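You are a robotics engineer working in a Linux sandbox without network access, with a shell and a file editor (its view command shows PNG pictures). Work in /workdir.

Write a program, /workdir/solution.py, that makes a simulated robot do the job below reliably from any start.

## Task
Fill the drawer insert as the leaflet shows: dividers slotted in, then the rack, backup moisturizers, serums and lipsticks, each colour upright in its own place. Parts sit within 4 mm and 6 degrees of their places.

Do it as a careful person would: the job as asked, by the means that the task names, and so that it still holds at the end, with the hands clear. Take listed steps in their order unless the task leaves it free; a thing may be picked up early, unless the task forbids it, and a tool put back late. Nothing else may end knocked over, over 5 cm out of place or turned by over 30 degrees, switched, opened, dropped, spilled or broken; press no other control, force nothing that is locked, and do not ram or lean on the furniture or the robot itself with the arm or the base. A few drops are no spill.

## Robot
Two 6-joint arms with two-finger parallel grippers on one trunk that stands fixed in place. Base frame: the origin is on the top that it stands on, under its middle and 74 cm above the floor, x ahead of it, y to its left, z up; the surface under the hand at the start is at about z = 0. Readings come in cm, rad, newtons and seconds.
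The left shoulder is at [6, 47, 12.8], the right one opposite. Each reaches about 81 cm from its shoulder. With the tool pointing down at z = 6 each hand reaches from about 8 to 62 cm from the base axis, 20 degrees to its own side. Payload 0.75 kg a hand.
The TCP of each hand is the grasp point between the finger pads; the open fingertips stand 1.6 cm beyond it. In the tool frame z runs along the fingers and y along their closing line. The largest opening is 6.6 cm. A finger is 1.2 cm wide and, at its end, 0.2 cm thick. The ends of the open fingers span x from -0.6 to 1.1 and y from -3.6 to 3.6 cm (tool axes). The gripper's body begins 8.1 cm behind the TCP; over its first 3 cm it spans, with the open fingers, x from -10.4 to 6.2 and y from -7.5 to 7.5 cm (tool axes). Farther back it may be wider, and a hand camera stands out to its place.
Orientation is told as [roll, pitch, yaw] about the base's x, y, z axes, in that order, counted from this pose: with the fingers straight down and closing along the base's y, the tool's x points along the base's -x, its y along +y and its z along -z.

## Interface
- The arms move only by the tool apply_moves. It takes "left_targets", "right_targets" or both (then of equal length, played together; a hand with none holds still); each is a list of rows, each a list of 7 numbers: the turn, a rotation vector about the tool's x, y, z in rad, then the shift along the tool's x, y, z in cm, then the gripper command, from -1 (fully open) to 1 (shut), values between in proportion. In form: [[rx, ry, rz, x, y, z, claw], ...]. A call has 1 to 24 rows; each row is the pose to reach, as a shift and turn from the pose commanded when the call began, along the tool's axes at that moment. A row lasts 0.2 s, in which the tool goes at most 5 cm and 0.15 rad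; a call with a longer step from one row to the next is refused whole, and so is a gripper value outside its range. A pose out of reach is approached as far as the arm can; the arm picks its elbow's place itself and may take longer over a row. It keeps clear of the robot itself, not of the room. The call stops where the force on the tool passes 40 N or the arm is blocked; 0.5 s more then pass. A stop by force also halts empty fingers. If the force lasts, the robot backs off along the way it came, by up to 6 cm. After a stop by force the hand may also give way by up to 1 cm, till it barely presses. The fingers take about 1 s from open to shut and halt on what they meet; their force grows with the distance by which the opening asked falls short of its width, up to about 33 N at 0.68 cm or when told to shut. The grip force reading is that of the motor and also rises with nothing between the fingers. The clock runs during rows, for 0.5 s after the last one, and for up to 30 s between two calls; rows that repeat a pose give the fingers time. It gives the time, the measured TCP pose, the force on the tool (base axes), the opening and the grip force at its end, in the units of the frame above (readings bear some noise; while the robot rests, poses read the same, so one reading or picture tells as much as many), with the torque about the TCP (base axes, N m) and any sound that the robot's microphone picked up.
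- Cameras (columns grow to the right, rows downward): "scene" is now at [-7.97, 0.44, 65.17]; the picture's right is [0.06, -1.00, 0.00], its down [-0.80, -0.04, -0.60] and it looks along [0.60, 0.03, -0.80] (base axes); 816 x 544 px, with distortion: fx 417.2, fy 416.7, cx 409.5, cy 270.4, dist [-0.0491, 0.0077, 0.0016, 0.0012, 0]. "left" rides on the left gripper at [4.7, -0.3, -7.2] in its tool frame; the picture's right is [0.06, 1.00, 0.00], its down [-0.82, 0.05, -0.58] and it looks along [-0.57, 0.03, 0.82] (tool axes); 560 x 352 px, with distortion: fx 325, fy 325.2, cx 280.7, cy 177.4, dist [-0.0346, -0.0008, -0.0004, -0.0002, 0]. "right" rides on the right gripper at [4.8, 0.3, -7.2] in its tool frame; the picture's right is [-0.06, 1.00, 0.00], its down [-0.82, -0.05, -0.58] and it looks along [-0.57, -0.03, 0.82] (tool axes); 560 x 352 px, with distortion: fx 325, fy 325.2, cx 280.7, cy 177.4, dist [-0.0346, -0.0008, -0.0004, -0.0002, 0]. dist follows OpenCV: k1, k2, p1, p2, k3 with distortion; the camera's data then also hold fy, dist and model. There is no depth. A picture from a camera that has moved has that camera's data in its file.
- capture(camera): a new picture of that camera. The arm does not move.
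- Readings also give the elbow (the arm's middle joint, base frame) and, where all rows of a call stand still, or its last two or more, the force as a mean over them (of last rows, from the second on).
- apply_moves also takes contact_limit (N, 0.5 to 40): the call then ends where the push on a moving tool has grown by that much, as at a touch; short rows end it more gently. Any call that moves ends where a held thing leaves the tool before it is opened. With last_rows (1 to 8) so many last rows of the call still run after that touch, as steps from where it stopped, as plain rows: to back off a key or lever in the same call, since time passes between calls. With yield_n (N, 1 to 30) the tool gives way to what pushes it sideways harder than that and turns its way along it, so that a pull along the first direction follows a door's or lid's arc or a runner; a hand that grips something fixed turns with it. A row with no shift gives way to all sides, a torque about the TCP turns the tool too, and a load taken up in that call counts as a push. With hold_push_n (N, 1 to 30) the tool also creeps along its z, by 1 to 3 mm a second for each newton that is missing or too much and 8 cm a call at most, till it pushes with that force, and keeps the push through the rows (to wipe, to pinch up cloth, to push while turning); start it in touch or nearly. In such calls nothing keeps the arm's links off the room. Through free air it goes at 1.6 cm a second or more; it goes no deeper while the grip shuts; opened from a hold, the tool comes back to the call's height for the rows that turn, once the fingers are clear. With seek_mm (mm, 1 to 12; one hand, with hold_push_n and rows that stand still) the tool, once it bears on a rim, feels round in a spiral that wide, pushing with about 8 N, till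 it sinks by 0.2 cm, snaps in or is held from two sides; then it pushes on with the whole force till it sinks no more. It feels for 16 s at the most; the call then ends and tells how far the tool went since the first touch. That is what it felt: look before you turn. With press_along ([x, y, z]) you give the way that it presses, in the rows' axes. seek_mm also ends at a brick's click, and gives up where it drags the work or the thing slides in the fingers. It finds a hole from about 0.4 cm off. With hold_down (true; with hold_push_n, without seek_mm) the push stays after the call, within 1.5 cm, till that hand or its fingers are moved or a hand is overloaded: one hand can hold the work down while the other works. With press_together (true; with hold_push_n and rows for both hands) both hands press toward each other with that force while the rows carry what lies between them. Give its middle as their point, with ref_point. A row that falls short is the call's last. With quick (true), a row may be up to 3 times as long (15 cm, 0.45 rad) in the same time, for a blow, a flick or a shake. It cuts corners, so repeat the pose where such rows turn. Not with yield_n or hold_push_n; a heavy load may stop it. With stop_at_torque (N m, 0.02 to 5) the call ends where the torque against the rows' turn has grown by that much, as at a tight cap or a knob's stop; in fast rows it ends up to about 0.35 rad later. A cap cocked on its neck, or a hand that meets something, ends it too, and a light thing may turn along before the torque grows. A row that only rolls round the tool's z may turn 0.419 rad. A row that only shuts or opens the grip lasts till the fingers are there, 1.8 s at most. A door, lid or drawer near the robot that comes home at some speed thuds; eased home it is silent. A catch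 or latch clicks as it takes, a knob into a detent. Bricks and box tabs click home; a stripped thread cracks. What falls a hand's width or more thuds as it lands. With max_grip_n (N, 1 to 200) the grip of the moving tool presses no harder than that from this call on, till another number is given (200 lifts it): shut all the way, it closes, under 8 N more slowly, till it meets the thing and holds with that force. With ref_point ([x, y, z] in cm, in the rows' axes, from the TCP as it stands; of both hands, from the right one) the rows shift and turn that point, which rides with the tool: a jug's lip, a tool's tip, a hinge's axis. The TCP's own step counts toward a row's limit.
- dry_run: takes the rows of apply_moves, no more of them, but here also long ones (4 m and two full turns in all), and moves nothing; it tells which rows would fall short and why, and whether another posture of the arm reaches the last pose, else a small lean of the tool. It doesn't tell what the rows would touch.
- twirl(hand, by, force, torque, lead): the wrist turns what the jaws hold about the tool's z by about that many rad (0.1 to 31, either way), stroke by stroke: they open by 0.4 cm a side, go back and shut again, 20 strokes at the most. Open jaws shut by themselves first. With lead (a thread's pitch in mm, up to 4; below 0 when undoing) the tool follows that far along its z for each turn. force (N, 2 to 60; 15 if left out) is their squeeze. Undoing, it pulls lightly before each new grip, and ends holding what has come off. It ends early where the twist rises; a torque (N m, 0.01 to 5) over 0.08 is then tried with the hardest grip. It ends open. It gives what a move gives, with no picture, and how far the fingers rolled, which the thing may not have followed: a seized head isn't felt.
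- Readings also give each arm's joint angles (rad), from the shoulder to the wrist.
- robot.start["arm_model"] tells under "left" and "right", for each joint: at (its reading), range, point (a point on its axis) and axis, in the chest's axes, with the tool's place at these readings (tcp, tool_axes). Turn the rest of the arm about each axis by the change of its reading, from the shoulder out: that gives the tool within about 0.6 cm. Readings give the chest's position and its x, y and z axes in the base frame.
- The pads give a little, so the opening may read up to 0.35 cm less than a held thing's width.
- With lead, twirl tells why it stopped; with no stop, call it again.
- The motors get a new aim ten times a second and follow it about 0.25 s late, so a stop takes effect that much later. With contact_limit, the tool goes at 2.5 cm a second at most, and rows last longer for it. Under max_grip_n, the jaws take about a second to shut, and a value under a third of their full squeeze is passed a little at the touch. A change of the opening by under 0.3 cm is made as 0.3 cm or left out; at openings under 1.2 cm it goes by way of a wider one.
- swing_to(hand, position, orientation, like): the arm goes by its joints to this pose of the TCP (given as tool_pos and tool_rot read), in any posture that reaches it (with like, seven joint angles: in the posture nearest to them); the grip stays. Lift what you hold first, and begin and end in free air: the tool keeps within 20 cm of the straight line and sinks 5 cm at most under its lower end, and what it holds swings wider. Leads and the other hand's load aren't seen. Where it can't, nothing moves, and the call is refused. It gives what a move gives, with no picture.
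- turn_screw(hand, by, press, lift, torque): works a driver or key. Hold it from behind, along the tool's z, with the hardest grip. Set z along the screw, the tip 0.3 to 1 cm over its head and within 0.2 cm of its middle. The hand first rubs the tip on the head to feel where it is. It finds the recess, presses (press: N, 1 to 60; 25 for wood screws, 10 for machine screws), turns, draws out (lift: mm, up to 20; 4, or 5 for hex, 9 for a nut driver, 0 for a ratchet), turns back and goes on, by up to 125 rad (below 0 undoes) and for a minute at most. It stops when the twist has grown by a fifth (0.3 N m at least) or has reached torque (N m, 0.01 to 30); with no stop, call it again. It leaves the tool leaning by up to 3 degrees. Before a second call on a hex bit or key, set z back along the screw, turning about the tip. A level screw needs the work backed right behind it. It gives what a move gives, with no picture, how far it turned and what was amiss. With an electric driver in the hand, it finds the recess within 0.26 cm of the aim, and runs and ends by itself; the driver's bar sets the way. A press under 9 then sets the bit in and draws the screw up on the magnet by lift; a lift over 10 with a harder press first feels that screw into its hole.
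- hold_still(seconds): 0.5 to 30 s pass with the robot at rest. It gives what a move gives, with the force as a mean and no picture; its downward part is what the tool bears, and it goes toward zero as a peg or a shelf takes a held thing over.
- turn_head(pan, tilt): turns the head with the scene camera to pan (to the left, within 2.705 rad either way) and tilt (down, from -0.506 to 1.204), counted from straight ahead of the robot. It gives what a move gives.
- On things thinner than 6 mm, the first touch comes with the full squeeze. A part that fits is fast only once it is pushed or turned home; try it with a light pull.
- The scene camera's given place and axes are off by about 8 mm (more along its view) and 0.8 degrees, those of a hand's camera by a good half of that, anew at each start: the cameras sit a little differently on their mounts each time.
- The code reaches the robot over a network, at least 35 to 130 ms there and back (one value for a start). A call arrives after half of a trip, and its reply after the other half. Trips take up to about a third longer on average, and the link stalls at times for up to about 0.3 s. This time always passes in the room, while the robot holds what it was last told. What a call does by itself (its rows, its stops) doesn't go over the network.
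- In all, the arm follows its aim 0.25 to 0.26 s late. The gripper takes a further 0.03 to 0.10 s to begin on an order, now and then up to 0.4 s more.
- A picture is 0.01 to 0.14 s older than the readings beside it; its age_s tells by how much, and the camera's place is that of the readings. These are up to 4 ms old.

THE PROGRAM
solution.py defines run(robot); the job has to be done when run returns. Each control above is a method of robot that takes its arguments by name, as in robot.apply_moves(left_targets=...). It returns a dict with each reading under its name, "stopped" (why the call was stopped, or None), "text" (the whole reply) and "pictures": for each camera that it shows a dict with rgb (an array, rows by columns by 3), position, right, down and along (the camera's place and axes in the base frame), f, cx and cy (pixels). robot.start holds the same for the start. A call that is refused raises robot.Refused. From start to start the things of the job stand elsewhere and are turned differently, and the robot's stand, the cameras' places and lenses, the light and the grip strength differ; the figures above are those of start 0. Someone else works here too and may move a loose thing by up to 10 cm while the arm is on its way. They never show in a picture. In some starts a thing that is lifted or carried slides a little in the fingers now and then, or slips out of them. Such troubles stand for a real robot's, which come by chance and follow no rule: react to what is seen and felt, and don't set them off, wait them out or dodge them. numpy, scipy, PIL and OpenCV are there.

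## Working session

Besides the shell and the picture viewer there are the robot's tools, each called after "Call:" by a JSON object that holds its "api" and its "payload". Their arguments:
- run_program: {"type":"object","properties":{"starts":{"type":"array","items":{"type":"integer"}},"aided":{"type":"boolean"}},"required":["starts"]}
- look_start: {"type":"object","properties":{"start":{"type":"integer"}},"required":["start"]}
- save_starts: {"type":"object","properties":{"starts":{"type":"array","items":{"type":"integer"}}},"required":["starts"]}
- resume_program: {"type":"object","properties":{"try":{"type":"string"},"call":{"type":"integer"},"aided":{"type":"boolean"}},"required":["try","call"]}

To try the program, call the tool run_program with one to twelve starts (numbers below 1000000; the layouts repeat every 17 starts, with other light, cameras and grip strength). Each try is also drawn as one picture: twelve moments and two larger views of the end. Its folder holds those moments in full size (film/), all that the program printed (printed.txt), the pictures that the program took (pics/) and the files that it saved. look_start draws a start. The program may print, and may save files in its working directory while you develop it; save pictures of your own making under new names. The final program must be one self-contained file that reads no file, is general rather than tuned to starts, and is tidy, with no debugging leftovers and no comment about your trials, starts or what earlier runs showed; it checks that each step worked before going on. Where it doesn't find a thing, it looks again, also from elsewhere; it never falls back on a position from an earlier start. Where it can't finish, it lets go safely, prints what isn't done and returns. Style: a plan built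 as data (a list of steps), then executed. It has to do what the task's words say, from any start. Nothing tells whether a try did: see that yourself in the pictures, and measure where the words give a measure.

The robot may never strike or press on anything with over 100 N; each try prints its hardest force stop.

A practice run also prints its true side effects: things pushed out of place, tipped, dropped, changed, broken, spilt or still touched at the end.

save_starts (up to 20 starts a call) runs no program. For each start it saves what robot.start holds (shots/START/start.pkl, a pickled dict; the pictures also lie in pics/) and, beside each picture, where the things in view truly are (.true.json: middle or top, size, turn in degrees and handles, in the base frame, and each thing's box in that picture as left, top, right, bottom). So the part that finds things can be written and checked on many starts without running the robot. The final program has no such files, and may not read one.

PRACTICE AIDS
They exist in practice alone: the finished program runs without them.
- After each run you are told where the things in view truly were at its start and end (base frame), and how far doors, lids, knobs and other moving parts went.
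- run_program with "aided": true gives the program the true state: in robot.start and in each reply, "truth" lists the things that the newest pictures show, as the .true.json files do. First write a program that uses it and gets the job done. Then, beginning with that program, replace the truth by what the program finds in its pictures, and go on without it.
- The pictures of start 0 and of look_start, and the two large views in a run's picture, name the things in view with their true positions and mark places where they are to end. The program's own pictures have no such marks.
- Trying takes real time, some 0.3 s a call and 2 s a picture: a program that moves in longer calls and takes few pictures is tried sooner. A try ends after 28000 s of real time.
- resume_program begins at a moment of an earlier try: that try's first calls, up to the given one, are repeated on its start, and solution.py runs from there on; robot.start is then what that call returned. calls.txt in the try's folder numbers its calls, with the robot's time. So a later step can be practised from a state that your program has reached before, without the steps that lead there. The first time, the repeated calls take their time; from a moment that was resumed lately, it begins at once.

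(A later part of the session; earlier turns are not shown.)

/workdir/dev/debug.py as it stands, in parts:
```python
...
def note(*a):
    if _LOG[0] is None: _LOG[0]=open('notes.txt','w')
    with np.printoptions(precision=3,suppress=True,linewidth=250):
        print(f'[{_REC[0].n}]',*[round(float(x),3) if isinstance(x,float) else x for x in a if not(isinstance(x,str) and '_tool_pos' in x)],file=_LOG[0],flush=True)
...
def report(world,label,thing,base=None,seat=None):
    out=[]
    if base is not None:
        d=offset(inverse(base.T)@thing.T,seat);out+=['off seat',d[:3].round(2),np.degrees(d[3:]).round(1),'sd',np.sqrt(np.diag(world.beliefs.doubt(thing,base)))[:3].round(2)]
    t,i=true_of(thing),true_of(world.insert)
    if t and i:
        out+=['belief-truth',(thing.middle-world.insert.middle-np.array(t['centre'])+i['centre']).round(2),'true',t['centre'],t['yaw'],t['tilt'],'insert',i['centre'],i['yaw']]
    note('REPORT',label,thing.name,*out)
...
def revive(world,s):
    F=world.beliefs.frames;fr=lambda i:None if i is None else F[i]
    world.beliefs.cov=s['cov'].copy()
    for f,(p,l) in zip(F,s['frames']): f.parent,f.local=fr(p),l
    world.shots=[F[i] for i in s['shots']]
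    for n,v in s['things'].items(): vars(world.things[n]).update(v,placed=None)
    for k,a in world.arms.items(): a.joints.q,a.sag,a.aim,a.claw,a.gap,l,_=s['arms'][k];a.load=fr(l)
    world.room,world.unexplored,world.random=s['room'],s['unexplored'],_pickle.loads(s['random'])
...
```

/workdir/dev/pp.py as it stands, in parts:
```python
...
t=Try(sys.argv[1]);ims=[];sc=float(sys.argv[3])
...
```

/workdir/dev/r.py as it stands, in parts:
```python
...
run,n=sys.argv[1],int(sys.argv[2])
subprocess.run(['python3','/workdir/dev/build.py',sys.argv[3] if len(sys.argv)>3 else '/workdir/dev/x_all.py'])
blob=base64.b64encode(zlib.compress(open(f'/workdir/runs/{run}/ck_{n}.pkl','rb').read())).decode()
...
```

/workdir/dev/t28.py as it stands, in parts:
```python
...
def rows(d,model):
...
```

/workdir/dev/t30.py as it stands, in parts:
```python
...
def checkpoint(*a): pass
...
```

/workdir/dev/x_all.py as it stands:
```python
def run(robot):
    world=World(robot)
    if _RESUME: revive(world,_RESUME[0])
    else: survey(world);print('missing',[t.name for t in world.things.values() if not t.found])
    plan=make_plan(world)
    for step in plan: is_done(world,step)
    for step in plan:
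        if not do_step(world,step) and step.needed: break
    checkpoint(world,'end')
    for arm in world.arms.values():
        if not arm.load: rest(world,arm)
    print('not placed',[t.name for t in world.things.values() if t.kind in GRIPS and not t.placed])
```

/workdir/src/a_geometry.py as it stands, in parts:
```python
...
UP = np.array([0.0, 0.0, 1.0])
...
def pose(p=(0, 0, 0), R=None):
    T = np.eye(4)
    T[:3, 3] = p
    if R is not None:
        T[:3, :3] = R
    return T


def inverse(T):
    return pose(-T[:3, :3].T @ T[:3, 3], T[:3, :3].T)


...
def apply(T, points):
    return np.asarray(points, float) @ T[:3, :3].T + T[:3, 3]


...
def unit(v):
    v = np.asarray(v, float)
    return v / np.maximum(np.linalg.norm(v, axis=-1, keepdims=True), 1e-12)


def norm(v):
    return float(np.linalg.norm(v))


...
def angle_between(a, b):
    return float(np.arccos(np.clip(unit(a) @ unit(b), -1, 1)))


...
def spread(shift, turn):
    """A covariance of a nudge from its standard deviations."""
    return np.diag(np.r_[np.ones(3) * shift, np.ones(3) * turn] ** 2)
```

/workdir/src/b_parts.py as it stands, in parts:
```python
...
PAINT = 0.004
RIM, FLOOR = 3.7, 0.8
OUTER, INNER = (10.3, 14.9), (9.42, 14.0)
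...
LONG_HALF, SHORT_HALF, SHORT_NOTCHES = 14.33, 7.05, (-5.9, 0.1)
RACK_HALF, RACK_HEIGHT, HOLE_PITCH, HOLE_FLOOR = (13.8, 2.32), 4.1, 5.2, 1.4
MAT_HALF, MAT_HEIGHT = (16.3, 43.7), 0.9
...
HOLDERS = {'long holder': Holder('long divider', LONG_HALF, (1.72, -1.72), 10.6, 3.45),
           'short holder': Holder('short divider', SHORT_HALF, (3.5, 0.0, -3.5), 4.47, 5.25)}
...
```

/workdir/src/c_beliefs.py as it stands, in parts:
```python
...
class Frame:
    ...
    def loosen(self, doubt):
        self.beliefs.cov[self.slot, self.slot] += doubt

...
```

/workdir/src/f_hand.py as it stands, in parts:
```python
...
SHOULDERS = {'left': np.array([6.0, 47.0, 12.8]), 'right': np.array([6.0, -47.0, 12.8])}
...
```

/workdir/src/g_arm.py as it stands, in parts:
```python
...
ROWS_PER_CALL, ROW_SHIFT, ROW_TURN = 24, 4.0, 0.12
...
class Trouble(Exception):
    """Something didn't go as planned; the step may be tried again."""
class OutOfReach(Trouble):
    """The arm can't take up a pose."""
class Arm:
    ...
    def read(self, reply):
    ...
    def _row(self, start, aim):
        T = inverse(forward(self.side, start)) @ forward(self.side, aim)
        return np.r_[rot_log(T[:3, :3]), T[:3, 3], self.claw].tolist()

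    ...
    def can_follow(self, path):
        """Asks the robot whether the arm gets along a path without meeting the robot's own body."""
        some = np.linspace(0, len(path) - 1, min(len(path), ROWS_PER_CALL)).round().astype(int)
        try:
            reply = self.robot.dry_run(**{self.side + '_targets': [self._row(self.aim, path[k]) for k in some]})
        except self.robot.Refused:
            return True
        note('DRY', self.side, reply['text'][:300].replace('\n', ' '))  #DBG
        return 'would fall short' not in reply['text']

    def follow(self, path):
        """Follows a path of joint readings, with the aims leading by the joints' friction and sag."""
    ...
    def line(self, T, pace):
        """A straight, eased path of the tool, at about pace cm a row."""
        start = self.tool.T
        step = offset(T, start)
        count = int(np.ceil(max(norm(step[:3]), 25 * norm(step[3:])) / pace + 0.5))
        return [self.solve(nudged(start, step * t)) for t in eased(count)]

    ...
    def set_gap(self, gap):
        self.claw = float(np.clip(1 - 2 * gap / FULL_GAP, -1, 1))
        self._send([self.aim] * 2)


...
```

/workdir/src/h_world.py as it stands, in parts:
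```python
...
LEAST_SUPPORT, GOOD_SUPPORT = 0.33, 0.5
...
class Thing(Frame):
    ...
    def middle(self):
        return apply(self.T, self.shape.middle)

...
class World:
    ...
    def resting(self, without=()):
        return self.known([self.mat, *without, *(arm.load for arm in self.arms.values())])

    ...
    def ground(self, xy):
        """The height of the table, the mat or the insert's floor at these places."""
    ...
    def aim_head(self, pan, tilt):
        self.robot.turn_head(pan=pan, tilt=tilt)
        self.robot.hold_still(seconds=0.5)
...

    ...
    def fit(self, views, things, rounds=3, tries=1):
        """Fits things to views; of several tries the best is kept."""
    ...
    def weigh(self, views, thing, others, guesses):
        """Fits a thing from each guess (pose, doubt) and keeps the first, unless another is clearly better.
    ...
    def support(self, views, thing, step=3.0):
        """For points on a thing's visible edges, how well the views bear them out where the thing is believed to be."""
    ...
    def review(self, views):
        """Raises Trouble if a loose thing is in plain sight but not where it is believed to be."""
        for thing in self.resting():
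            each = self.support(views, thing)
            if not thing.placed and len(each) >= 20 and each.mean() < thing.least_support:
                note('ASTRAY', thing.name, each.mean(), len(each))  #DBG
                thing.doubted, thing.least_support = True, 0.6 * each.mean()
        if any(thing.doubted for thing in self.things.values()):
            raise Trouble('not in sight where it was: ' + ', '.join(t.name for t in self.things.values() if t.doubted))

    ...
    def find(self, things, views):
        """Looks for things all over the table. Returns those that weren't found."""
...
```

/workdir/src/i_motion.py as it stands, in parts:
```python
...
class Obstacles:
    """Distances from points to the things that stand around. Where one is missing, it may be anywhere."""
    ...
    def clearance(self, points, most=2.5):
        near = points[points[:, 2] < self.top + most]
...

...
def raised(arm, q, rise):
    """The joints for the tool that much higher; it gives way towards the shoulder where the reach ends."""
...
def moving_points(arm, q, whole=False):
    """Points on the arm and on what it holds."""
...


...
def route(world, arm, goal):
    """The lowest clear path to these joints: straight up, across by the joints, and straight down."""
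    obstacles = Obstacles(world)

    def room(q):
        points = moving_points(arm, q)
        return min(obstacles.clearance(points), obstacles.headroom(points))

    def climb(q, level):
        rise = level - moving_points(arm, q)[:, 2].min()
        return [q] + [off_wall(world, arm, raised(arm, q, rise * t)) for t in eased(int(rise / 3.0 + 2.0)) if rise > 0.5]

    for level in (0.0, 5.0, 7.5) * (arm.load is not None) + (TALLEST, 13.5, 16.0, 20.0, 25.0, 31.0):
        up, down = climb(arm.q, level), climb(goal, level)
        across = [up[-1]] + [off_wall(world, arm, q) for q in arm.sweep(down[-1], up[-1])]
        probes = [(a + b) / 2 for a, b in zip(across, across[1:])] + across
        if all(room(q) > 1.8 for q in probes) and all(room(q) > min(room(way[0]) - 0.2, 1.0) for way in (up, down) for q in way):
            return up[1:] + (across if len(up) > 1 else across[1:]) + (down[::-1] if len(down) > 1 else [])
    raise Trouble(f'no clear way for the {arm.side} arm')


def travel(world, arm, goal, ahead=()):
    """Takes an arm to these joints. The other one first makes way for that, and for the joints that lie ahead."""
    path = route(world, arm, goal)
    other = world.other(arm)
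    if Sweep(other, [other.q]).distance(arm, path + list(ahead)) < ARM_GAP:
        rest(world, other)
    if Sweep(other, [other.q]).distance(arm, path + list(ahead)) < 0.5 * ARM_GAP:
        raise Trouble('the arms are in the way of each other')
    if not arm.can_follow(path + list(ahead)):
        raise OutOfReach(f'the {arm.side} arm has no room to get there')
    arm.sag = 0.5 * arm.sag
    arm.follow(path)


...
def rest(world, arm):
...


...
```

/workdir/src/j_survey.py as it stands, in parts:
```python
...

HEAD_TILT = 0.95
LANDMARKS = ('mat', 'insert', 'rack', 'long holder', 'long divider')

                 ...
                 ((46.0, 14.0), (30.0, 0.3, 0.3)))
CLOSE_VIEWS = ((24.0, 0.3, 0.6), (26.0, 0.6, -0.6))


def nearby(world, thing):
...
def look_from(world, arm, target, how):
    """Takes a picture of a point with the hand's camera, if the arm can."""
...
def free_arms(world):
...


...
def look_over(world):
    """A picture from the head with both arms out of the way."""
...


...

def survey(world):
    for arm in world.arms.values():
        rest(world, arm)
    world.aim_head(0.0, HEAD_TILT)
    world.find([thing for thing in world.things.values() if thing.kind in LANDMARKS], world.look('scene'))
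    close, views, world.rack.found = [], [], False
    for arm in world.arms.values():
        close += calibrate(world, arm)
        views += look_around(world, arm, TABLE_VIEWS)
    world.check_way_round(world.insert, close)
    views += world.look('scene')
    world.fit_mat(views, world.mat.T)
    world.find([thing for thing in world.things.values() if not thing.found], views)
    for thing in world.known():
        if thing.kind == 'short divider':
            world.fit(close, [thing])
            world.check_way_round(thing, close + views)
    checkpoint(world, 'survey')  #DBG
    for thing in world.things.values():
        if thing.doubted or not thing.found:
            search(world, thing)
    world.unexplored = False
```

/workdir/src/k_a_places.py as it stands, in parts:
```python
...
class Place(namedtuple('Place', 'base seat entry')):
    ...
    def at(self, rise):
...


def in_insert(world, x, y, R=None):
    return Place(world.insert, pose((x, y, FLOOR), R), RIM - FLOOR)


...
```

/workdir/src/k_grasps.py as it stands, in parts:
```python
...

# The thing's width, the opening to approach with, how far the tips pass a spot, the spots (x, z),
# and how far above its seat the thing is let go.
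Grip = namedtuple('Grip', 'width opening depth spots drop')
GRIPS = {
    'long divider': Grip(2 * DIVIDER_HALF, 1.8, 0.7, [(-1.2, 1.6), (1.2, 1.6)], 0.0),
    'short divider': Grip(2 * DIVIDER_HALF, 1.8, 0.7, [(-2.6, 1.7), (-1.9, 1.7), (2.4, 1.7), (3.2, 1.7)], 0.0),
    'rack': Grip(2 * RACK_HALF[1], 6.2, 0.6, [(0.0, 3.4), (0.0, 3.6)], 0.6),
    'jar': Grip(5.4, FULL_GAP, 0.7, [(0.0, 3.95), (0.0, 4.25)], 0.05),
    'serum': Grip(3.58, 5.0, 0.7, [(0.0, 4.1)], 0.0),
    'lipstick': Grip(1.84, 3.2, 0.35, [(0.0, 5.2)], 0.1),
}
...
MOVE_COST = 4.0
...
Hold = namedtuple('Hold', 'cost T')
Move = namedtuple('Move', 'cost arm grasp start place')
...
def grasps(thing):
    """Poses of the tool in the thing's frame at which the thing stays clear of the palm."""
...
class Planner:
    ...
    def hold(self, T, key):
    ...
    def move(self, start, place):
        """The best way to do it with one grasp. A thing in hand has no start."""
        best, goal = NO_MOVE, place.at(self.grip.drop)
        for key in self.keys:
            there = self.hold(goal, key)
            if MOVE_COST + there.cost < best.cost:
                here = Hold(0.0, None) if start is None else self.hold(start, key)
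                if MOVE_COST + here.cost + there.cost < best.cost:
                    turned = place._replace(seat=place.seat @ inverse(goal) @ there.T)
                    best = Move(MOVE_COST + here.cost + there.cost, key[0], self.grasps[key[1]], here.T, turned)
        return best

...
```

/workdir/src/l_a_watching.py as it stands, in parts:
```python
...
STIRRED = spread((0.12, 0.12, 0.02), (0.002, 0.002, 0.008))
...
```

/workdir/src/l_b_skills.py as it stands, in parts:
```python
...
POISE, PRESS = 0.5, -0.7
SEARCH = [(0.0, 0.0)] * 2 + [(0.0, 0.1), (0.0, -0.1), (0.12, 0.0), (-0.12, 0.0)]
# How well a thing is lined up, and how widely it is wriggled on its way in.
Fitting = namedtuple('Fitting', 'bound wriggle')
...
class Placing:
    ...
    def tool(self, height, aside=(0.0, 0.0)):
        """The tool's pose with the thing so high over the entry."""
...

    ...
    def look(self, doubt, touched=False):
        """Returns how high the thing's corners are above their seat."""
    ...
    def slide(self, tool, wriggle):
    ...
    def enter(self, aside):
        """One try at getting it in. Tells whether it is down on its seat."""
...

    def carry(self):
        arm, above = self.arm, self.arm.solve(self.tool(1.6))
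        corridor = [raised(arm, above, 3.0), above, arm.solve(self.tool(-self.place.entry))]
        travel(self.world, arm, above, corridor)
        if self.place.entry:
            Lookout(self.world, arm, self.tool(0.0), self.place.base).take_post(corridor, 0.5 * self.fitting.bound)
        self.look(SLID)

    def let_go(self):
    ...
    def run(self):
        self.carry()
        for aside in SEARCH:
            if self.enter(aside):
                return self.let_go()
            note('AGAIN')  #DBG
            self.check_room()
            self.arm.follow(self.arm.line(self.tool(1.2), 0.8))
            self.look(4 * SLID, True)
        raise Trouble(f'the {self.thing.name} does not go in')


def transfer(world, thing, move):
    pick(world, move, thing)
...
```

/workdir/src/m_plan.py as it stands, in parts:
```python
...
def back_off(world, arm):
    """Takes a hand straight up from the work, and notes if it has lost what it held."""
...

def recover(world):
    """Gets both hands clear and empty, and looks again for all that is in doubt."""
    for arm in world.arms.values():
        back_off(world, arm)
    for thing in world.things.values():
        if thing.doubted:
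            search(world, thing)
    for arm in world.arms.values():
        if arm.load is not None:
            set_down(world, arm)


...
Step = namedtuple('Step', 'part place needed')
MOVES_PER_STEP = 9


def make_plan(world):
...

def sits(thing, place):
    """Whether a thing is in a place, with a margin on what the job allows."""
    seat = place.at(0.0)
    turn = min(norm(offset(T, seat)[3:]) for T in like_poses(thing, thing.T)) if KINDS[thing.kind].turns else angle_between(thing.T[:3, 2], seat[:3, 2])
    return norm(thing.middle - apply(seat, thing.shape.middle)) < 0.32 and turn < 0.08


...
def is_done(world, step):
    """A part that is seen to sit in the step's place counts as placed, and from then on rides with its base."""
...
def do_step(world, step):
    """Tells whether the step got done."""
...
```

```bash
cd /workdir && python3 - <<'E'
import re
def sub(f,a,b,n=1):
    s=open('src/'+f).read();assert s.count(a)>=1,(f,a);assert n==0 or s.count(a)==n,(f,a,s.count(a));open('src/'+f,'w').write(s.replace(a,b))
# 1 dry run
sub('g_arm.py','''        some = np.linspace(0, len(path) - 1, min(len(path), ROWS_PER_CALL)).round().astype(int)
        try:
            reply = self.robot.dry_run(**{self.side + '_targets': [self._row(self.aim, path[k]) for k in some]})
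''','''        rows, last = [], np.zeros(3)
        for k in np.linspace(0, len(path) - 1, min(len(path), ROWS_PER_CALL)).round().astype(int):
            row = self._row(self.aim, path[k])
            last = min((row[:3] - turns * 2 * np.pi * unit(row[:3]) for turns in (0, 1)), key=lambda w: norm(w - last))
            rows.append(last.tolist() + row[3:])
        try:
            reply = self.robot.dry_run(**{self.side + '_targets': rows})
''')
sub('g_arm.py',"""return 'would fall short' not in reply['text']""","""return 'would meet the robot' not in reply['text']""")
# 3 holders
sub('h_world.py','''        for thing in self.resting():
            each = self.support(views, thing)
            if not thing.placed and len(each) >= 20 and each.mean() < thing.least_support:''','''        for thing in self.resting():
            each = [] if thing.placed or thing.kind in HOLDERS else self.support(views, thing)
            if len(each) >= 20 and each.mean() < thing.least_support:''')
# 4 seats
sub('k_a_places.py',"pose((x, y, FLOOR), R), RIM - FLOOR)","pose((x, y, SEAT), R), RIM - SEAT)")
sub('b_parts.py',"RIM, FLOOR = 3.7, 0.8","RIM, FLOOR, SEAT = 3.7, 0.8, 0.88")
sub('b_parts.py',"4.1, 5.2, 1.4","4.1, 5.2, 1.33")
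# 2 lean
sub('k_grasps.py','''# The thing's width, the opening to approach with, how far the tips pass a spot, the spots (x, z),
# and how far above its seat the thing is let go.
Grip = namedtuple('Grip', 'width opening depth spots drop')''','''# The thing's width, the opening to approach with, how far the tips pass a spot, the spots (x, z),
# how far above its seat the thing is let go, and how much a leaning hand hinders fitting it.
Grip = namedtuple('Grip', 'width opening depth spots drop fuss')''')
sub('k_grasps.py',"(1.2, 1.6)], 0.0),","(1.2, 1.6)], 0.0, 8.0),")
sub('k_grasps.py',"(3.2, 1.7)], 0.0),","(3.2, 1.7)], 0.0, 40.0),")
sub('k_grasps.py',"(0.0, 3.6)], 0.6),","(0.0, 3.6)], 0.6, 0.0),")
sub('k_grasps.py',"(0.0, 4.25)], 0.05),","(0.0, 4.25)], 0.05, 0.0),")
sub('k_grasps.py',"[(0.0, 4.1)], 0.0),","[(0.0, 4.1)], 0.0, 0.0),")
sub('k_grasps.py',"[(0.0, 5.2)], 0.1),","[(0.0, 5.2)], 0.1, 0.0),")
sub('k_grasps.py','''            there = self.hold(goal, key)
            if MOVE_COST + there.cost < best.cost:
                here = Hold(0.0, None) if start is None else self.hold(start, key)
                if MOVE_COST + here.cost + there.cost < best.cost:
                    turned = place._replace(seat=place.seat @ inverse(goal) @ there.T)
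                    best = Move(MOVE_COST + here.cost + there.cost, key[0], self.grasps[key[1]], here.T, turned)''','''            there, grasp = self.hold(goal, key), self.grasps[key[1]]
            cost = MOVE_COST + there.cost + (place.base is self.world.insert) * self.grip.fuss * angle_between(grasp[:3, 2], -UP) ** 2
            if cost < best.cost:
                here = Hold(0.0, None) if start is None else self.hold(start, key)
                if cost + here.cost < best.cost:
                    turned = place._replace(seat=place.seat @ inverse(goal) @ there.T)
                    best = Move(cost + here.cost, key[0], grasp, here.T, turned)''')
E
export OMP_NUM_THREADS=1; ls dev/cache; (python3 dev/t30.py 009_start{18,19,20,22,23,24,26} 008_start{0,8} > /tmp/o1 2>&1 &  python3 dev/t30.py 009_start{21,29,30,32} 008_start{10,11,14,16} >/tmp/o2 2>&1; wait; cat /tmp/o1 /tmp/o2 | cut -c1-200)
```

```text
008_start10.pkl
008_start11.pkl
008_start14.pkl
008_start8.pkl
009_start32.pkl
013_start5.pkl
Still running in the background as job /tmp/bash_jobs.1000/a9bd6eba493a (pid 8380).
```

```bash
cd /workdir && for r in runs/01[0-5]_*; do echo -n "${r#runs/} "; grep -h CALIBRATE $r/notes.txt | awk '{printf "%s/%s/%.0f ", $5,$6,$7}'; grep -h FINGERS $r/notes.txt | sed 's/np.float64//' | awk '{printf "%.2f ", substr($4,3)+0}'; echo; done; cat /tmp/o1 /tmp/o2 | cut -c1-170
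```

```text
010_start1 0.729/811/2 0.859/882/3 0.774/660/2 0.814/806/3 0.823/953/2 0.798/700/2 0.70 0.63 0.76 0.77 0.70 0.70 
010_start19 0.703/739/3 0.817/912/3 0.668/621/2 0.729/807/3 0.789/947/3 0.787/673/2 0.56 0.60 0.64 0.71 0.65 0.78 
010_start2 0.454/393/2 0.655/584/4 0.45/412/5 0.673/492/2 0.67/558/4 0.764/428/3 0.62 0.55 0.67 0.66 0.53 0.74 
011_start3 
012_start0 0.615/791/3 0.718/944/3 0.616/701/1 0.657/734/3 0.786/949/2 0.65/647/2 0.63 0.63 0.72 0.73 0.62 0.76 
012_start19 0.721/733/2 0.815/903/3 0.663/603/1 0.741/798/4 0.784/954/3 0.784/679/2 0.58 0.60 0.63 0.72 0.65 0.76 
012_start20 0.702/812/4 0.841/936/3 0.769/683/3 0.704/760/5 0.804/984/2 0.67/658/2 0.56 0.51 0.66 0.56 0.56 0.60 
012_start26 0.695/807/3 0.831/940/3 0.7/688/2 0.753/698/3 0.785/890/3 0.71/604/2 0.56 0.55 0.63 0.69 0.61 0.72 
013_start0 0.601/776/6 0.612/915/6 0.587/709/4 0.564/740/4 0.566/914/6 0.591/667/5 0.64 0.63 0.71 0.70 0.61 0.75 
013_start19 0.71/734/2 0.792/911/4 0.661/616/2 0.768/782/4 0.773/977/3 0.78/677/2 0.57 0.60 0.62 0.72 0.67 0.77 
013_start20 0.703/832/4 0.845/944/3 0.779/684/3 0.692/761/4 0.802/995/3 0.67/668/2 0.56 0.50 0.65 0.56 0.57 0.59 
013_start26 0.687/801/3 0.837/952/3 0.702/701/2 0.741/691/4 0.778/910/3 0.708/609/2 0.60 0.57 0.64 0.69 0.62 0.72 
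013_start5 0.696/716/3 0.855/903/2 0.735/669/2 0.776/745/3 0.808/906/4 0.757/612/3 0.72 0.68 0.76 0.72 0.69 0.78 
014_start5 
015_start34 0.721/740/3 0.833/930/3 0.769/685/2 0.74/809/3 0.804/1016/2 0.762/685/2 0.75 0.65 0.79 0.79 0.71 0.79 
015_start37 0.688/817/5 0.851/923/3 0.739/679/3 0.773/719/3 0.791/930/3 0.741/673/2 0.68 0.71 0.67 0.72 0.69 0.69 
015_start39 0.649/738/3 0.849/944/2 0.726/647/2 0.694/764/4 0.817/996/3 0.686/632/2 0.67 0.67 0.66 0.71 0.65 0.78 
015_start42 0.572/689/4 0.8/835/3 0.593/683/2 0.712/708/4 0.753/869/4 0.703/661/2 0.63 0.60 0.72 0.68 0.60 0.73 
015_start45 0.679/774/3 0.753/1090/4 0.742/677/2 0.595/763/3 0.74/1006/4 0.686/616/2 0.70 0.65 0.79 0.61 0.63 0.64 
015_start49 0.67/723/2 0.815/1038/2 0.612/591/2 0.706/807/4 0.782/1083/3 0.703/697/2 0.66 0.64 0.70 0.71 0.65 0.72 
009_start21 missing [] doubted []
lodi l5:10/10 | lodi l4:0/0 | shdi r11:20/20 l5:0/0 (14s) | shdi r8:10/10 | shdi r6:0/0 | ra r10:10/10 | grja l8:38/38 | pija l6:29/30 | blja l5:9/10 | whja l5:10/10 | te
009_start29 missing ['rack', 'short holder', 'short divider 2', 'short divider 3'] doubted ['white jar', 'short divider 1']
lodi l4:0/0 | lodi l4:0/0 | shdi r8:0/0 l4:0/0 | shdi IMPOSSIBLE | shdi IMPOSSIBLE | ra IMPOSSIBLE | grja l6:31/30 | pija l5:21/20 | blja l5:10/10 | whja r10:20/20 l5:20/
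009_start30 missing [] doubted []
lodi l4:0/0 | lodi l4:0/0 | shdi r10:10/10 l4:0/0 (15s) | shdi r11:10/10 l4:0/0 (9s) | shdi r7:0/0 | ra r6:10/10 | grja l6:30/30 | pija l5:20/20 | blja l5:11/10 | whja l5
009_start32 missing [] doubted []
lodi l5:0/0 | lodi l10:0/0 | shdi r11:10/10 l5:0/0 (11s) | shdi r11:10/10 | shdi r10:10/10 | ra r5:10/10 | grja l7:30/30 | pija l5:20/20 | blja l5:10/10 | whja l5:0/0 | t
008_start10 missing [] doubted []
lodi l4:0/0 | lodi l4:0/0 | shdi r10:10/10 l4:0/0 (16s) | shdi r11:0/0 l4:0/0 (10s) | shdi r7:0/0 | ra r6:10/10 | grja l6:30/30 | pija l5:20/20 | blja l5:16/10 | whja l5:
008_start11 missing [] doubted []
lodi l4:0/3 | lodi SHOVE l5:0/0 | shdi r10:10/10 l4:0/0 (16s) | shdi r11:0/0 l4:0/0 (10s) | shdi r11:10/10 | ra r6:10/10 | grja l7:31/30 | pija l5:20/20 | blja l5:10/10 |
008_start14 missing [] doubted []
lodi l4:0/0 | lodi l4:0/0 | shdi r10:10/10 l4:0/0 (17s) | shdi r11:20/20 l4:0/0 (10s) | shdi r6:0/0 | ra r6:7/10 | grja l6:30/30 | pija l6:21/20 | blja l5:10/10 | whja l5
008_start16 missing [] doubted []
lodi l4:0/0 | lodi l4:0/0 | shdi r10:10/10 l4:0/0 (15s) | shdi r11:20/20 l4:0/0 (10s) | shdi r7:0/0 | ra r6:20/20 | grja l6:30/30 | pija l5:20/20 | blja l5:11/10 | whja l
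```

```bash
cd /workdir && python3 - <<'E'
def sub(f,a,b,n=1):
    s=open('src/'+f).read();assert s.count(a)>=1,(f,a);assert n==0 or s.count(a)==n,(f,a,s.count(a));open('src/'+f,'w').write(s.replace(a,b))
sub('l_b_skills.py','''SEARCH = [(0.0, 0.0)] * 2 + [(0.0, 0.1), (0.0, -0.1), (0.12, 0.0), (-0.12, 0.0)]
''','''# The aims of one try after another, along the thing and across it, counted towards the arm's shoulder.
SEARCH = np.array([(0.0, 0.0), (0.0, 0.04), (0.0, 0.12), (0.0, -0.1), (0.12, 0.04), (-0.12, 0.04)])
CENTRED = 0.17
''')
sub('l_b_skills.py','''    def carry(self):
''','''    def centre(self):
        """Where no walls guide the thing, sets it down again by as much as it has missed the middle."""
        aside, down = np.zeros(2), self.grip.drop - self.place.entry - 0.05
        for _ in range(2):
            miss = (inverse(self.place.at(0.0)) @ self.thing.T)[:2, 3]
            if norm(miss) > CENTRED:
                aside -= 0.8 * miss
                note('CENTRE', miss)  #DBG
                self.arm.follow(self.arm.line(self.tool(down + 1.5, aside), 0.6))
                self.slide(self.tool(down, aside), 0.0)

    def carry(self):
''')
sub('l_b_skills.py','''        self.carry()
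        for aside in SEARCH:
            if self.enter(aside):
                return self.let_go()
''','''        try:
            self.carry()
        except OutOfReach:
            self.world.barred.append((self.arm, self.tool(-self.place.entry)))
            raise
        towards = np.sign(apply(inverse(self.place.at(0.0)), SHOULDERS[self.arm.side])[:2])
        for aside in SEARCH * towards:
            if self.enter(aside):
                if self.place.entry and not self.fitting.wriggle:
                    self.centre()
                return self.let_go()
''')
sub('i_motion.py',"raise Trouble(f'no clear way","raise OutOfReach(f'no clear way")
sub('i_motion.py',"raise Trouble('the arms are in","raise OutOfReach('the arms are in")
sub('j_survey.py','''HEAD_TILT = 0.95
''','''HEAD_AIMS = ((0.0, 0.95), (0.1, 0.85), (-0.1, 1.05))
''')
sub('j_survey.py','''def survey(world):
    for arm in world.arms.values():
        rest(world, arm)
    world.aim_head(0.0, HEAD_TILT)
    world.find([thing for thing in world.things.values() if thing.kind in LANDMARKS], world.look('scene'))
''','''def find_landmarks(world):
    for pan, tilt in HEAD_AIMS:
        world.aim_head(pan, tilt)
        world.find([thing for thing in world.things.values() if thing.kind in LANDMARKS], look_over(world))
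        if world.mat.found and world.insert.found:
            return
    raise Trouble('the insert on its mat is not to be seen')


def survey(world):
    find_landmarks(world)
''')
sub('m_plan.py','''def recover(world):
''','''def lower_and_open(world, arm):
    """Takes what a hand holds down to whatever is below it, and lets go."""
    obstacles, path = Obstacles(world), [arm.q]
    while len(path) < 100:
        points = moving_points(arm, path[-1])
        if obstacles.clearance(points) < 0.6 or np.min(points[:, 2] - world.ground(points[:, :2])) < 0.6:
            break
        path.append(raised(arm, path[-1], -0.5))
    arm.follow(path)
    arm.set_gap(GRIPS[arm.load.kind].opening)
    back_off(world, arm)


def recover(world):
''')
sub('m_plan.py','''def sits(thing, place):
    """Whether a thing is in a place, with a margin on what the job allows."""''','''def sits(thing, place, share=0.8):
    """Whether a thing is in a place, within this share of what the job allows."""''')
sub('m_plan.py',"< 0.32 and turn < 0.08","< share * ALLOWED_SHIFT and turn < share * ALLOWED_TURN")
sub('m_plan.py',"MOVES_PER_STEP = 9\n","MOVES_PER_STEP, PASSES = 9, 2\nALLOWED_SHIFT, ALLOWED_TURN = 0.4, np.radians(6)\n")
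s=open('src/m_plan.py').read()
s+='''

def inspect(world):
    """Looks at the rack and the goods once more, and takes those that no longer sit in their places off the list."""
    views = [view for arm in free_arms(world) for view in look_from(world, arm, world.insert.middle, INSPECTION_VIEW)]
    placed = [thing for thing in world.things.values() if thing.placed]
    world.insert.loosen(4 * STIRRED)
    world.fit(views, [world.insert, *placed])
    for thing in placed:
        if not thing.kind.endswith('divider') and len(world.support(views, thing)) >= 20:
            guesses = [(thing.T, 0.1 * STIRRED), (thing.T, spread((0.3, 0.3, 0.1), min(0.05, 0.3 / thing.shape.radius)))]
            support = world.weigh(views, thing, [world.insert], guesses)
            report(world, 'inspect %.2f' % support, thing, thing.placed.base, thing.placed.seat)  #DBG
            if support < 0.7 * LEAST_SUPPORT or not sits(thing, thing.placed, 1.0):
                thing.placed, thing.doubted = None, True


def leave(world):
    """Gets both hands empty and clear of the work, as far as that can be done."""
    for arm, action in product(world.arms.values(), (back_off, set_down, back_off, lower_and_open, rest)):
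        if arm.load is not None or action in (back_off, rest):
            try:
                action(world, arm)
            except Trouble as trouble:
                print(trouble)


def carry_out(world, plan):
    for _ in range(PASSES):
        world.barred = []
        if not all(do_step(world, step) or not step.needed for step in plan):
            return
        inspect(world)
        if all(is_done(world, step) for step in plan):
            return


def run(robot):
    world = World(robot)
    plan = make_plan(world)
    try:
        survey(world)
        carry_out(world, plan)
    except Trouble as trouble:
        print(trouble)
    checkpoint(world, 'end')  #DBG
    leave(world)
    left = [step.part for step in plan if not is_done(world, step)]
    print('Not done: ' + ', '.join(left) if left else 'The insert is filled.')
'''
open('src/m_plan.py','w').write(s)
sub('j_survey.py',"CLOSE_VIEWS = ((24.0, 0.3, 0.6), (26.0, 0.6, -0.6))\n","CLOSE_VIEWS = ((24.0, 0.3, 0.6), (26.0, 0.6, -0.6))\nINSPECTION_VIEW = (32.0, 0.6, -0.6)\n")
open('dev/x_all.py','w').write('''_survey=survey
def survey(world):
    if _RESUME: revive(world,_RESUME[0])
    else: _survey(world);print('missing',[t.name for t in world.things.values() if not t.found])
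_carry_out=carry_out
def carry_out(world,plan):
    for step in plan: is_done(world,step)
    _carry_out(world,plan)
''')
E
cat /tmp/o1 | cut -c1-150; cat dev/pp.py; grep -n "PIC" runs/010_start2/notes.txt | head -24 | tr '\n' ' '
```

```text
009_start18 missing ['black lipstick'] doubted []
lodi l4:0/0 | lodi l4:0/0 | shdi r10:10/10 l4:0/0 (17s) | shdi r11:10/10 l4:0/0 (10s) | shdi r7:0/0 | ra r6:10/10 | grja l6:30/30 | pija l5:20/20 | bl
009_start19 missing [] doubted []
lodi l4:0/0 | lodi l4:0/0 | shdi r10:10/10 l4:0/0 (14s) | shdi r11:0/0 l4:0/0 (10s) | shdi r6:0/0 | ra r6:10/10 | grja l6:30/30 | pija l5:20/20 | blja
009_start20 missing [] doubted []
lodi l5:0/0 | lodi l4:0/0 | shdi r10:10/10 l4:0/0 (11s) | shdi r11:10/10 l4:0/0 | shdi r7:0/0 | ra r6:10/10 | grja l7:30/30 | pija l5:21/20 | blja l5:
009_start22 missing [] doubted []
lodi l4:0/0 | lodi l4:0/0 | shdi r10:10/10 l4:0/0 (15s) | shdi r11:10/10 l4:0/0 (10s) | shdi r6:0/0 | ra <purple lipstick> r5:11/10 r6:10/10 | grja l6
009_start23 missing [] doubted []
lodi l5:0/0 | lodi l4:0/0 | shdi r10:10/10 l4:0/0 (15s) | shdi r11:10/10 l4:0/0 (11s) | shdi r6:0/0 | ra r7:20/20 | grja l6:30/30 | pija l5:20/20 | bl
009_start24 missing [] doubted []
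lodi l5:0/0 | lodi l4:0/0 | shdi r11:10/10 l5:0/0 (12s) | shdi r12:20/20 l5:0/0 (8s) | shdi r7:0/0 | ra r6:19/20 | grja l6:30/30 | pija l5:20/20 | blj
009_start26 missing [] doubted []
lodi l5:0/0 | lodi l4:0/0 | shdi r10:10/10 l4:0/0 (12s) | shdi r11:10/10 l4:0/0 | shdi r12:10/10 r5:0/0 | ra r6:20/20 | grja l6:30/30 | pija l5:21/20 
008_start0 missing [] doubted []
lodi l5:0/0 | lodi l4:0/0 | shdi r10:10/10 l4:0/0 (16s) | shdi r11:0/0 l4:0/0 (10s) | shdi r7:0/0 | ra r6:20/20 | grja l7:30/30 | pija l5:20/20 | blja
008_start8 missing [] doubted []
lodi l4:0/0 | lodi l4:0/0 | shdi r10:10/10 l4:0/0 (13s) | shdi r10:10/10 l4:0/0 | shdi r7:0/0 | ra r6:21/20 | grja l6:30/30 | pija l5:20/20 | blja l5:
"""pp.py RUN cols scale call... : tiles the pictures of those calls (hand pictures flipped) into v/a.png"""
import sys
exec(open('/workdir/dev/lib.py').read())
t=Try(sys.argv[1]);ims=[];sc=float(sys.argv[3])
for a in sys.argv[4:]:
    n,*crop=a.split(':');n=int(n)
    for c,p in t.reply(n)['pictures'].items():
        im=p['rgb'][...,::-1]
        if c!='scene': im=im[::-1,::-1]
        if crop: x0,y0,x1,y1=map(int,crop[0].split(','));im=im[y0:y1,x0:x1]
        k=sc*(float(crop[1]) if len(crop)>1 else 1)
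        im=cv2.resize(np.ascontiguousarray(im),None,fx=k,fy=k,interpolation=cv2.INTER_CUBIC if k>1 else cv2.INTER_AREA)
        cv2.putText(im,f'{n}',(3,14),0,.5,(0,255,255),1);ims.append(im)
if os.path.exists('/workdir/v/a.png'): os.remove('/workdir/v/a.png')
tile(ims,int(sys.argv[2]),'/workdir/v/a.png')
3:[6] PIC scene - 24:[8] PIC left - 26:[10] PIC left - 29:[12] PIC left - 32:[14] PIC left - 37:[16] PIC left - 41:[18] PIC left - 45:[20] PIC left - 48:[22] PIC left - 51:[24] PIC left - 55:[27] PIC right - 57:[29] PIC right - 60:[31] PIC right - 63:[33] PIC right - 68:[35] PIC right - 72:[37] PIC right - 76:[39] PIC right - 79:[41] PIC right - 82:[43] PIC right - 85:[45] PIC scene - 170:[47] PIC left - 171:[48] PIC scene - 187:[57] PIC left - 188:[58] PIC right - 
```

```bash
cd /workdir && export OMP_NUM_THREADS=1 && cp -r src bak/src_009 && python3 dev/pp.py 010_start2 2 0.8 45 20 39 16 && cp v/a.png v/b.png && python3 dev/pp.py 009_start29 2 0.8 45 20 39 16; grep SEARCH runs/010_start2/notes.txt | cut -c1-130 | head -40
```

```text
[6] SEARCH mat [34.9   5.67] 0.679
[6] SEARCH insert True [40.29   5.608  2.456] tilt 3 sup 0.66 n 398 gain 1.18 [335. 310. 170.  91.]
[6] SEARCH rack True [ 37.398 -34.301   2.975] tilt 0 sup 0.90 n 143 gain 0.84 [121.  78.  73.]
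[6] SEARCH long holder False [0.  0.  1.4] tilt 0 sup 0.82 n 251 gain -0.06 [29.]
[6] SEARCH long divider 1 False [0.  0.  1.4] tilt 0 sup 0.84 n 120 gain -0.14 [-2. -4.]
[6] SEARCH long divider 2 False [0.  0.  1.4] tilt 0 sup 0.67 n 120 gain -0.08 [6. 2.]
[14] SEARCH CALIBRATE left 0.454 393 2.214 [ 0.005 -0.003 -0.001 -0.012  0.002  0.026]
[16] SEARCH CALIBRATE left 0.655 584 4.464 [ 0.015 -0.001 -0.001 -0.019  0.007  0.068]
[18] SEARCH CALIBRATE left 0.45 412 5.393 [ 0.01  -0.003  0.     0.004  0.024  0.044]
[33] SEARCH CALIBRATE right 0.673 492 2.421 [-0.006  0.001  0.     0.061 -0.016 -0.028]
[35] SEARCH CALIBRATE right 0.67 558 3.836 [-0.005 -0.005 -0.001  0.049 -0.014 -0.027]
[37] SEARCH CALIBRATE right 0.764 428 3.455 [-0.007 -0.006  0.002  0.037 -0.013 -0.035]
[44] SEARCH WAY insert [2246.1 1599.7]
[45] SEARCH mat [34.929  5.058] 0.719
[45] SEARCH rack False [ 36.392 -34.479   2.977] tilt 0 sup 0.43 n 870 gain 0.46 [174. 145.  75.  66.]
[45] SEARCH white jar False [0.    0.    2.475] tilt 0 sup 0.35 n 170 gain 1.27 [45. 43. 37. 36. 18. 13.]
[45] SEARCH blue jar True [44.535 47.838  3.357] tilt 1 sup 0.73 n 115 gain 1.38 [74. 36. 34.]
[45] SEARCH pink jar True [40.718 37.623  3.375] tilt 0 sup 0.84 n 188 gain 1.98 [147.  61.  50.]
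[45] SEARCH green jar True [46.308 27.386  3.383] tilt 0 sup 0.71 n 198 gain 1.01 [111.  47.  43.  43.]
[45] SEARCH long holder False [0.  0.  1.4] tilt 0 sup 0.20 n 806 gain 0.76 [-40. -50.]
[45] SEARCH short holder False [0.  0.  1.4] tilt 0 sup 0.12 n 832 gain -0.21 [-13. -23.]
[45] SEARCH long divider 1 True [21.006  5.178  2.291] tilt 0 sup 0.73 n 406 gain 0.54 [188.  42. -28.]
[45] SEARCH long divider 2 False [0.  0.  1.4] tilt 0 sup 0.36 n 749 gain 0.77 [ 68.  10. -42.]
[45] SEARCH short divider 1 True [ 40.645 -36.839   2.299] tilt 1 sup 0.46 n 343 gain 1.11 [ 67.  57.  12.  12. -19.]
[45] SEARCH short divider 2 False [0.  0.  1.4] tilt 0 sup 0.38 n 416 gain 0.79 [44. 41. 26. -5.]
[45] SEARCH short divider 3 False [0.  0.  1.4] tilt 0 sup 0.38 n 408 gain 0.83 [48. 43. 42. 42. -2.]
[45] SEARCH brown serum True [29.555 40.62   5.433] tilt 0 sup 0.66 n 114 gain 0.53 [46.]
[45] SEARCH black serum True [36.251 26.269  5.42 ] tilt 0 sup 0.68 n 162 gain 0.95 [76. 22. 21.]
[45] SEARCH yellow serum True [34.943 48.501  5.502] tilt 1 sup 0.75 n 113 gain 0.97 [61.  9.]
[45] SEARCH teal serum True [19.227 39.266  5.784] tilt 3 sup 0.63 n 73 gain 0.90 [31.]
[45] SEARCH red lipstick True [ 24.574 -26.326   4.581] tilt 0 sup 0.69 n 177 gain 0.99 [78.]
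[45] SEARCH pink lipstick True [ 27.88  -17.325   4.6  ] tilt 0 sup 0.74 n 133 gain 1.21 [70.]
[45] SEARCH orange lipstick True [ 31.798 -17.302   4.585] tilt 0 sup 0.75 n 176 gain 0.89 [90.]
[45] SEARCH purple lipstick True [ 43.827 -41.834   3.693] tilt 0 sup 0.73 n 60 gain 0.61 [30.]
[45] SEARCH black lipstick True [ 34.126 -25.365   4.569] tilt 0 sup 0.79 n 88 gain 1.27 [51.]
[45] SEARCH WAY short divider 1 [-123.4 -130.1]
[45] SEARCH WAY short divider 2 [0.  1.1]
[45] SEARCH WAY short divider 3 [0.  1.1]
```

View /workdir/v/b.png

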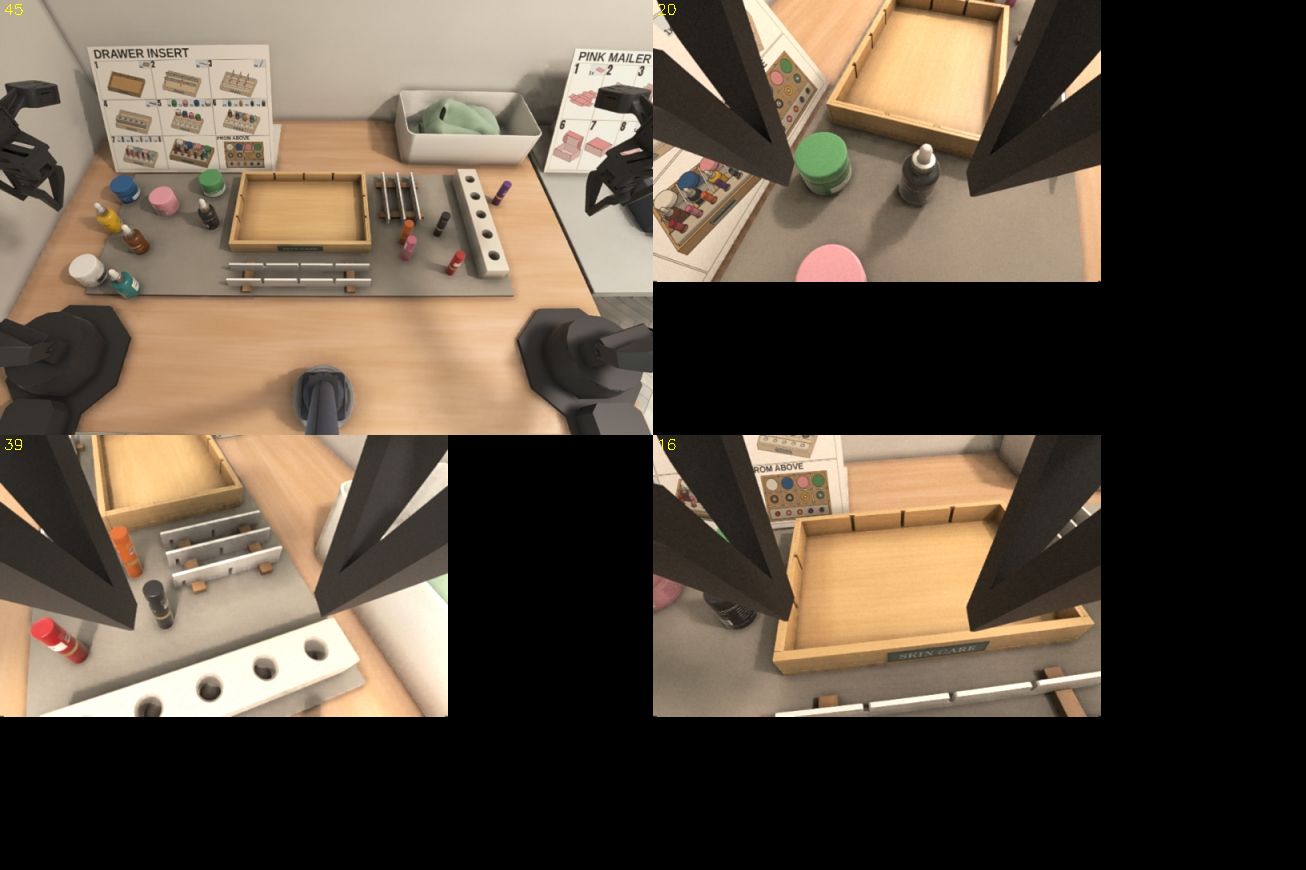

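```bash
cd /workdir && export OMP_NUM_THREADS=1 && cat dev/t18.py | cut -c1-240; sed -n 1,75p src/b_models.py
```

```text
exec(open('/workdir/dev/t17.py').read().split("if __name__")[0])
class R:
    def __init__(s,n): s.start=pickle.load(open(f'shots/{n}/start.pkl','rb'))
    def capture(s,camera): return s.start
ims=[];log=[]
def note(*a):
    if a[0] in('SEARCH','ATTEMPT'): log.append(a[1:])
def compare(W,n):
    """names of things that are missing or off"""
    tr=truth(n);out=[];D0=(W.insert.middle-tr[0]['centre'])*[1,1,0]
    names=['insert']+['long divider']*2+['short divider']*3+[c+' jar' for c in JARS]+[c+' serum' for c in SERUMS]+['rack','red lipstick']
    for name,t in zip(names,tr):
        c=[th for th in W.known() if th.name.startswith(name)]
        if not c: out.append(name+' MISSING');continue
        th=min(c,key=lambda th:norm(th.middle-t['centre']-D0));d=th.middle-t['centre']-D0;tilt=np.degrees(angle_between(th.T[:3,2],UP))
        yaw=np.degrees(wrap(heading(th.T[:3,0])-np.radians(t['yaw']+90*(name=='insert')))) if name in('insert','short divider') else 0
        if norm(d)>LIMIT or abs(tilt-t['tilt'])>4 or abs(yaw)>2: out.append(f"{name} off {d.round(1)} tilt {tilt:.0f}/{t['tilt']} yaw {yaw:.0f}")
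    return list(dict.fromkeys(o[:52] for o in out))+[t.name+' MISSING' for t in W.things.values() if not t.found and (t.kind=='lipstick' or 'holder' in t.kind)]
LIMIT=1.2
if __name__=='__main__' and 't18' in sys.argv[0]:
  for n in map(int,sys.argv[1:]):
    W=World(R(n));W.head.reset(told_pose(W.robot.start['pictures']['scene']),HEAD_DOUBT);t=time.time();log.clear()
    vs=W.look('scene');W.find(list(W.things.values()),vs);v=vs[0]
    print(n,round(time.time()-t,1),(W.mat.T[:2,3]-(W.insert.middle-truth(n)[0]['centre'])[:2]).round(1),*compare(W,n),sep=' | ')
    if len(sys.argv)==2:
        for l in log: print(*l)
    ims.append(render(v,W.scene(v),gamma=.7)[130:460,60:790])
  tile(ims,2,'v/a.png')
# ----------------------------------------------------------------------------
# What the things look like
# ----------------------------------------------------------------------------


def tones(rgb):
    """Log brightness, yellowness and redness: their differences don't depend on the light."""
    r, g, b = np.moveaxis(np.log(np.asarray(rgb, np.float32) + 12), -1, 0)
    return np.stack([(r + g + b) / 3, (r + g) / 2 - b, r - g], -1)


# The three tones of each material next to the grey mat, and how far they stray.
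COLOURS = {
    'unknown': ((0.1, 0.05, 0.03), (0.8, 0.3, 0.25)),
    'table': ((0.35, 0.19, 0.14), (0.18, 0.05, 0.04)),
    'mat': ((0.03, 0.0, 0.0), (0.2, 0.035, 0.025)),
    'wood': ((0.33, 0.31, 0.15), (0.15, 0.05, 0.03)),
    'groove': ((-0.3, 0.4, 0.18), (0.4, 0.12, 0.06)),
    'label': ((-0.25, -0.07, -0.16), (0.2, 0.08, 0.07)),
    'divider': ((0.6, -0.04, -0.02), (0.2, 0.05, 0.03)),
    'holder': ((-0.2, 0.26, 0.15), (0.25, 0.07, 0.05)),
    'rack': ((0.58, -0.01, -0.005), (0.17, 0.04, 0.03)),
    'hole': ((-0.1, 0.01, 0.0), (0.45, 0.06, 0.04)),
    'robot': ((-0.7, -0.06, -0.03), (0.35, 0.07, 0.04)),
    'stand': ((-0.4, -0.15, -0.07), (0.45, 0.13, 0.07)),
    'gold': ((0.2, 0.3, 0.1), (0.3, 0.2, 0.2)),
    'steel': ((0.2, 0.04, 0.02), (0.3, 0.1, 0.07)),
    'rubber': ((0.7, -0.04, -0.02), (0.18, 0.05, 0.04)),
    'white jar': ((0.68, -0.04, -0.02), (0.2, 0.04, 0.03)),
    'blue jar': ((-0.12, -0.58, -0.41), (0.22, 0.16, 0.13)),
    'pink jar': ((0.42, 0.02, 0.27), (0.2, 0.05, 0.06)),
    'green jar': ((-0.02, 0.06, -0.41), (0.22, 0.07, 0.11)),
    'brown serum': ((-0.25, 0.42, 0.34), (0.22, 0.14, 0.09)),
    'black serum': ((-0.42, -0.03, 0.0), (0.26, 0.045, 0.03)),
    'yellow serum': ((0.1, 0.92, 0.17), (0.22, 0.22, 0.06)),
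    'teal serum': ((0.05, -0.3, -0.5), (0.24, 0.13, 0.2)),
    'red lipstick': ((-0.1, 0.37, 0.78), (0.22, 0.12, 0.22)),
    'pink lipstick': ((0.4, -0.01, 0.41), (0.22, 0.07, 0.11)),
    'orange lipstick': ((0.1, 0.75, 0.52), (0.22, 0.2, 0.09)),
    'purple lipstick': ((-0.1, -0.42, 0.31), (0.24, 0.13, 0.1)),
    'black lipstick': ((-0.45, -0.02, 0.0), (0.27, 0.06, 0.04)),
}
MATERIAL = {name: k for k, name in enumerate(COLOURS)}
TONES = np.array([c for c, _ in COLOURS.values()])
TONE_SPREADS = np.array([s for _, s in COLOURS.values()])
TONE_NOISE = np.array([0.025, 0.03, 0.025])
SIDE_SHADE = 0.3
DROP_SHADE = 0.15


def block(material, x, y, z, x_end=None, y_end=None):
    """A box from its ranges. It tapers where other ranges are given for the end of its z range."""
    ends = [(z[0], x, y), (z[1], x_end or x, y_end or y)]
    ends.sort(key=lambda end: end[0])
    corners = [[[(a, b, level) for b in sorted(ys)] for a in sorted(xs)] for level, xs, ys in ends]
    return np.array(corners, float), MATERIAL[material]


def cone(material, z, radius, end_radius=None, x=0.0, y=0.0):
    """A cylinder or cone along z."""
    return np.array([x, y, z[0], z[1], radius, end_radius or radius], float), MATERIAL[material]


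class Shape:
    """A solid made of blocks and cones."""

    GRAIN = 0.12

    def __init__(self, *solids):
        blocks, cones = ([s for s in solids if s[0].ndim == n] for n in (4, 1))
        self.corners = np.array([s[0] for s in blocks]).reshape(-1, 2, 2, 2, 3)
        self.cones = np.array([s[0] for s in cones]).reshape(-1, 6)
        self.block_materials, self.cone_materials = (np.array([s[1] for s in group], int) for group in (blocks, cones))
        self.planes = np.array([self._faces(c) for c in self.corners]).reshape(-1, 6, 4)
        points = list(self.corners.reshape(-1, 3))
```

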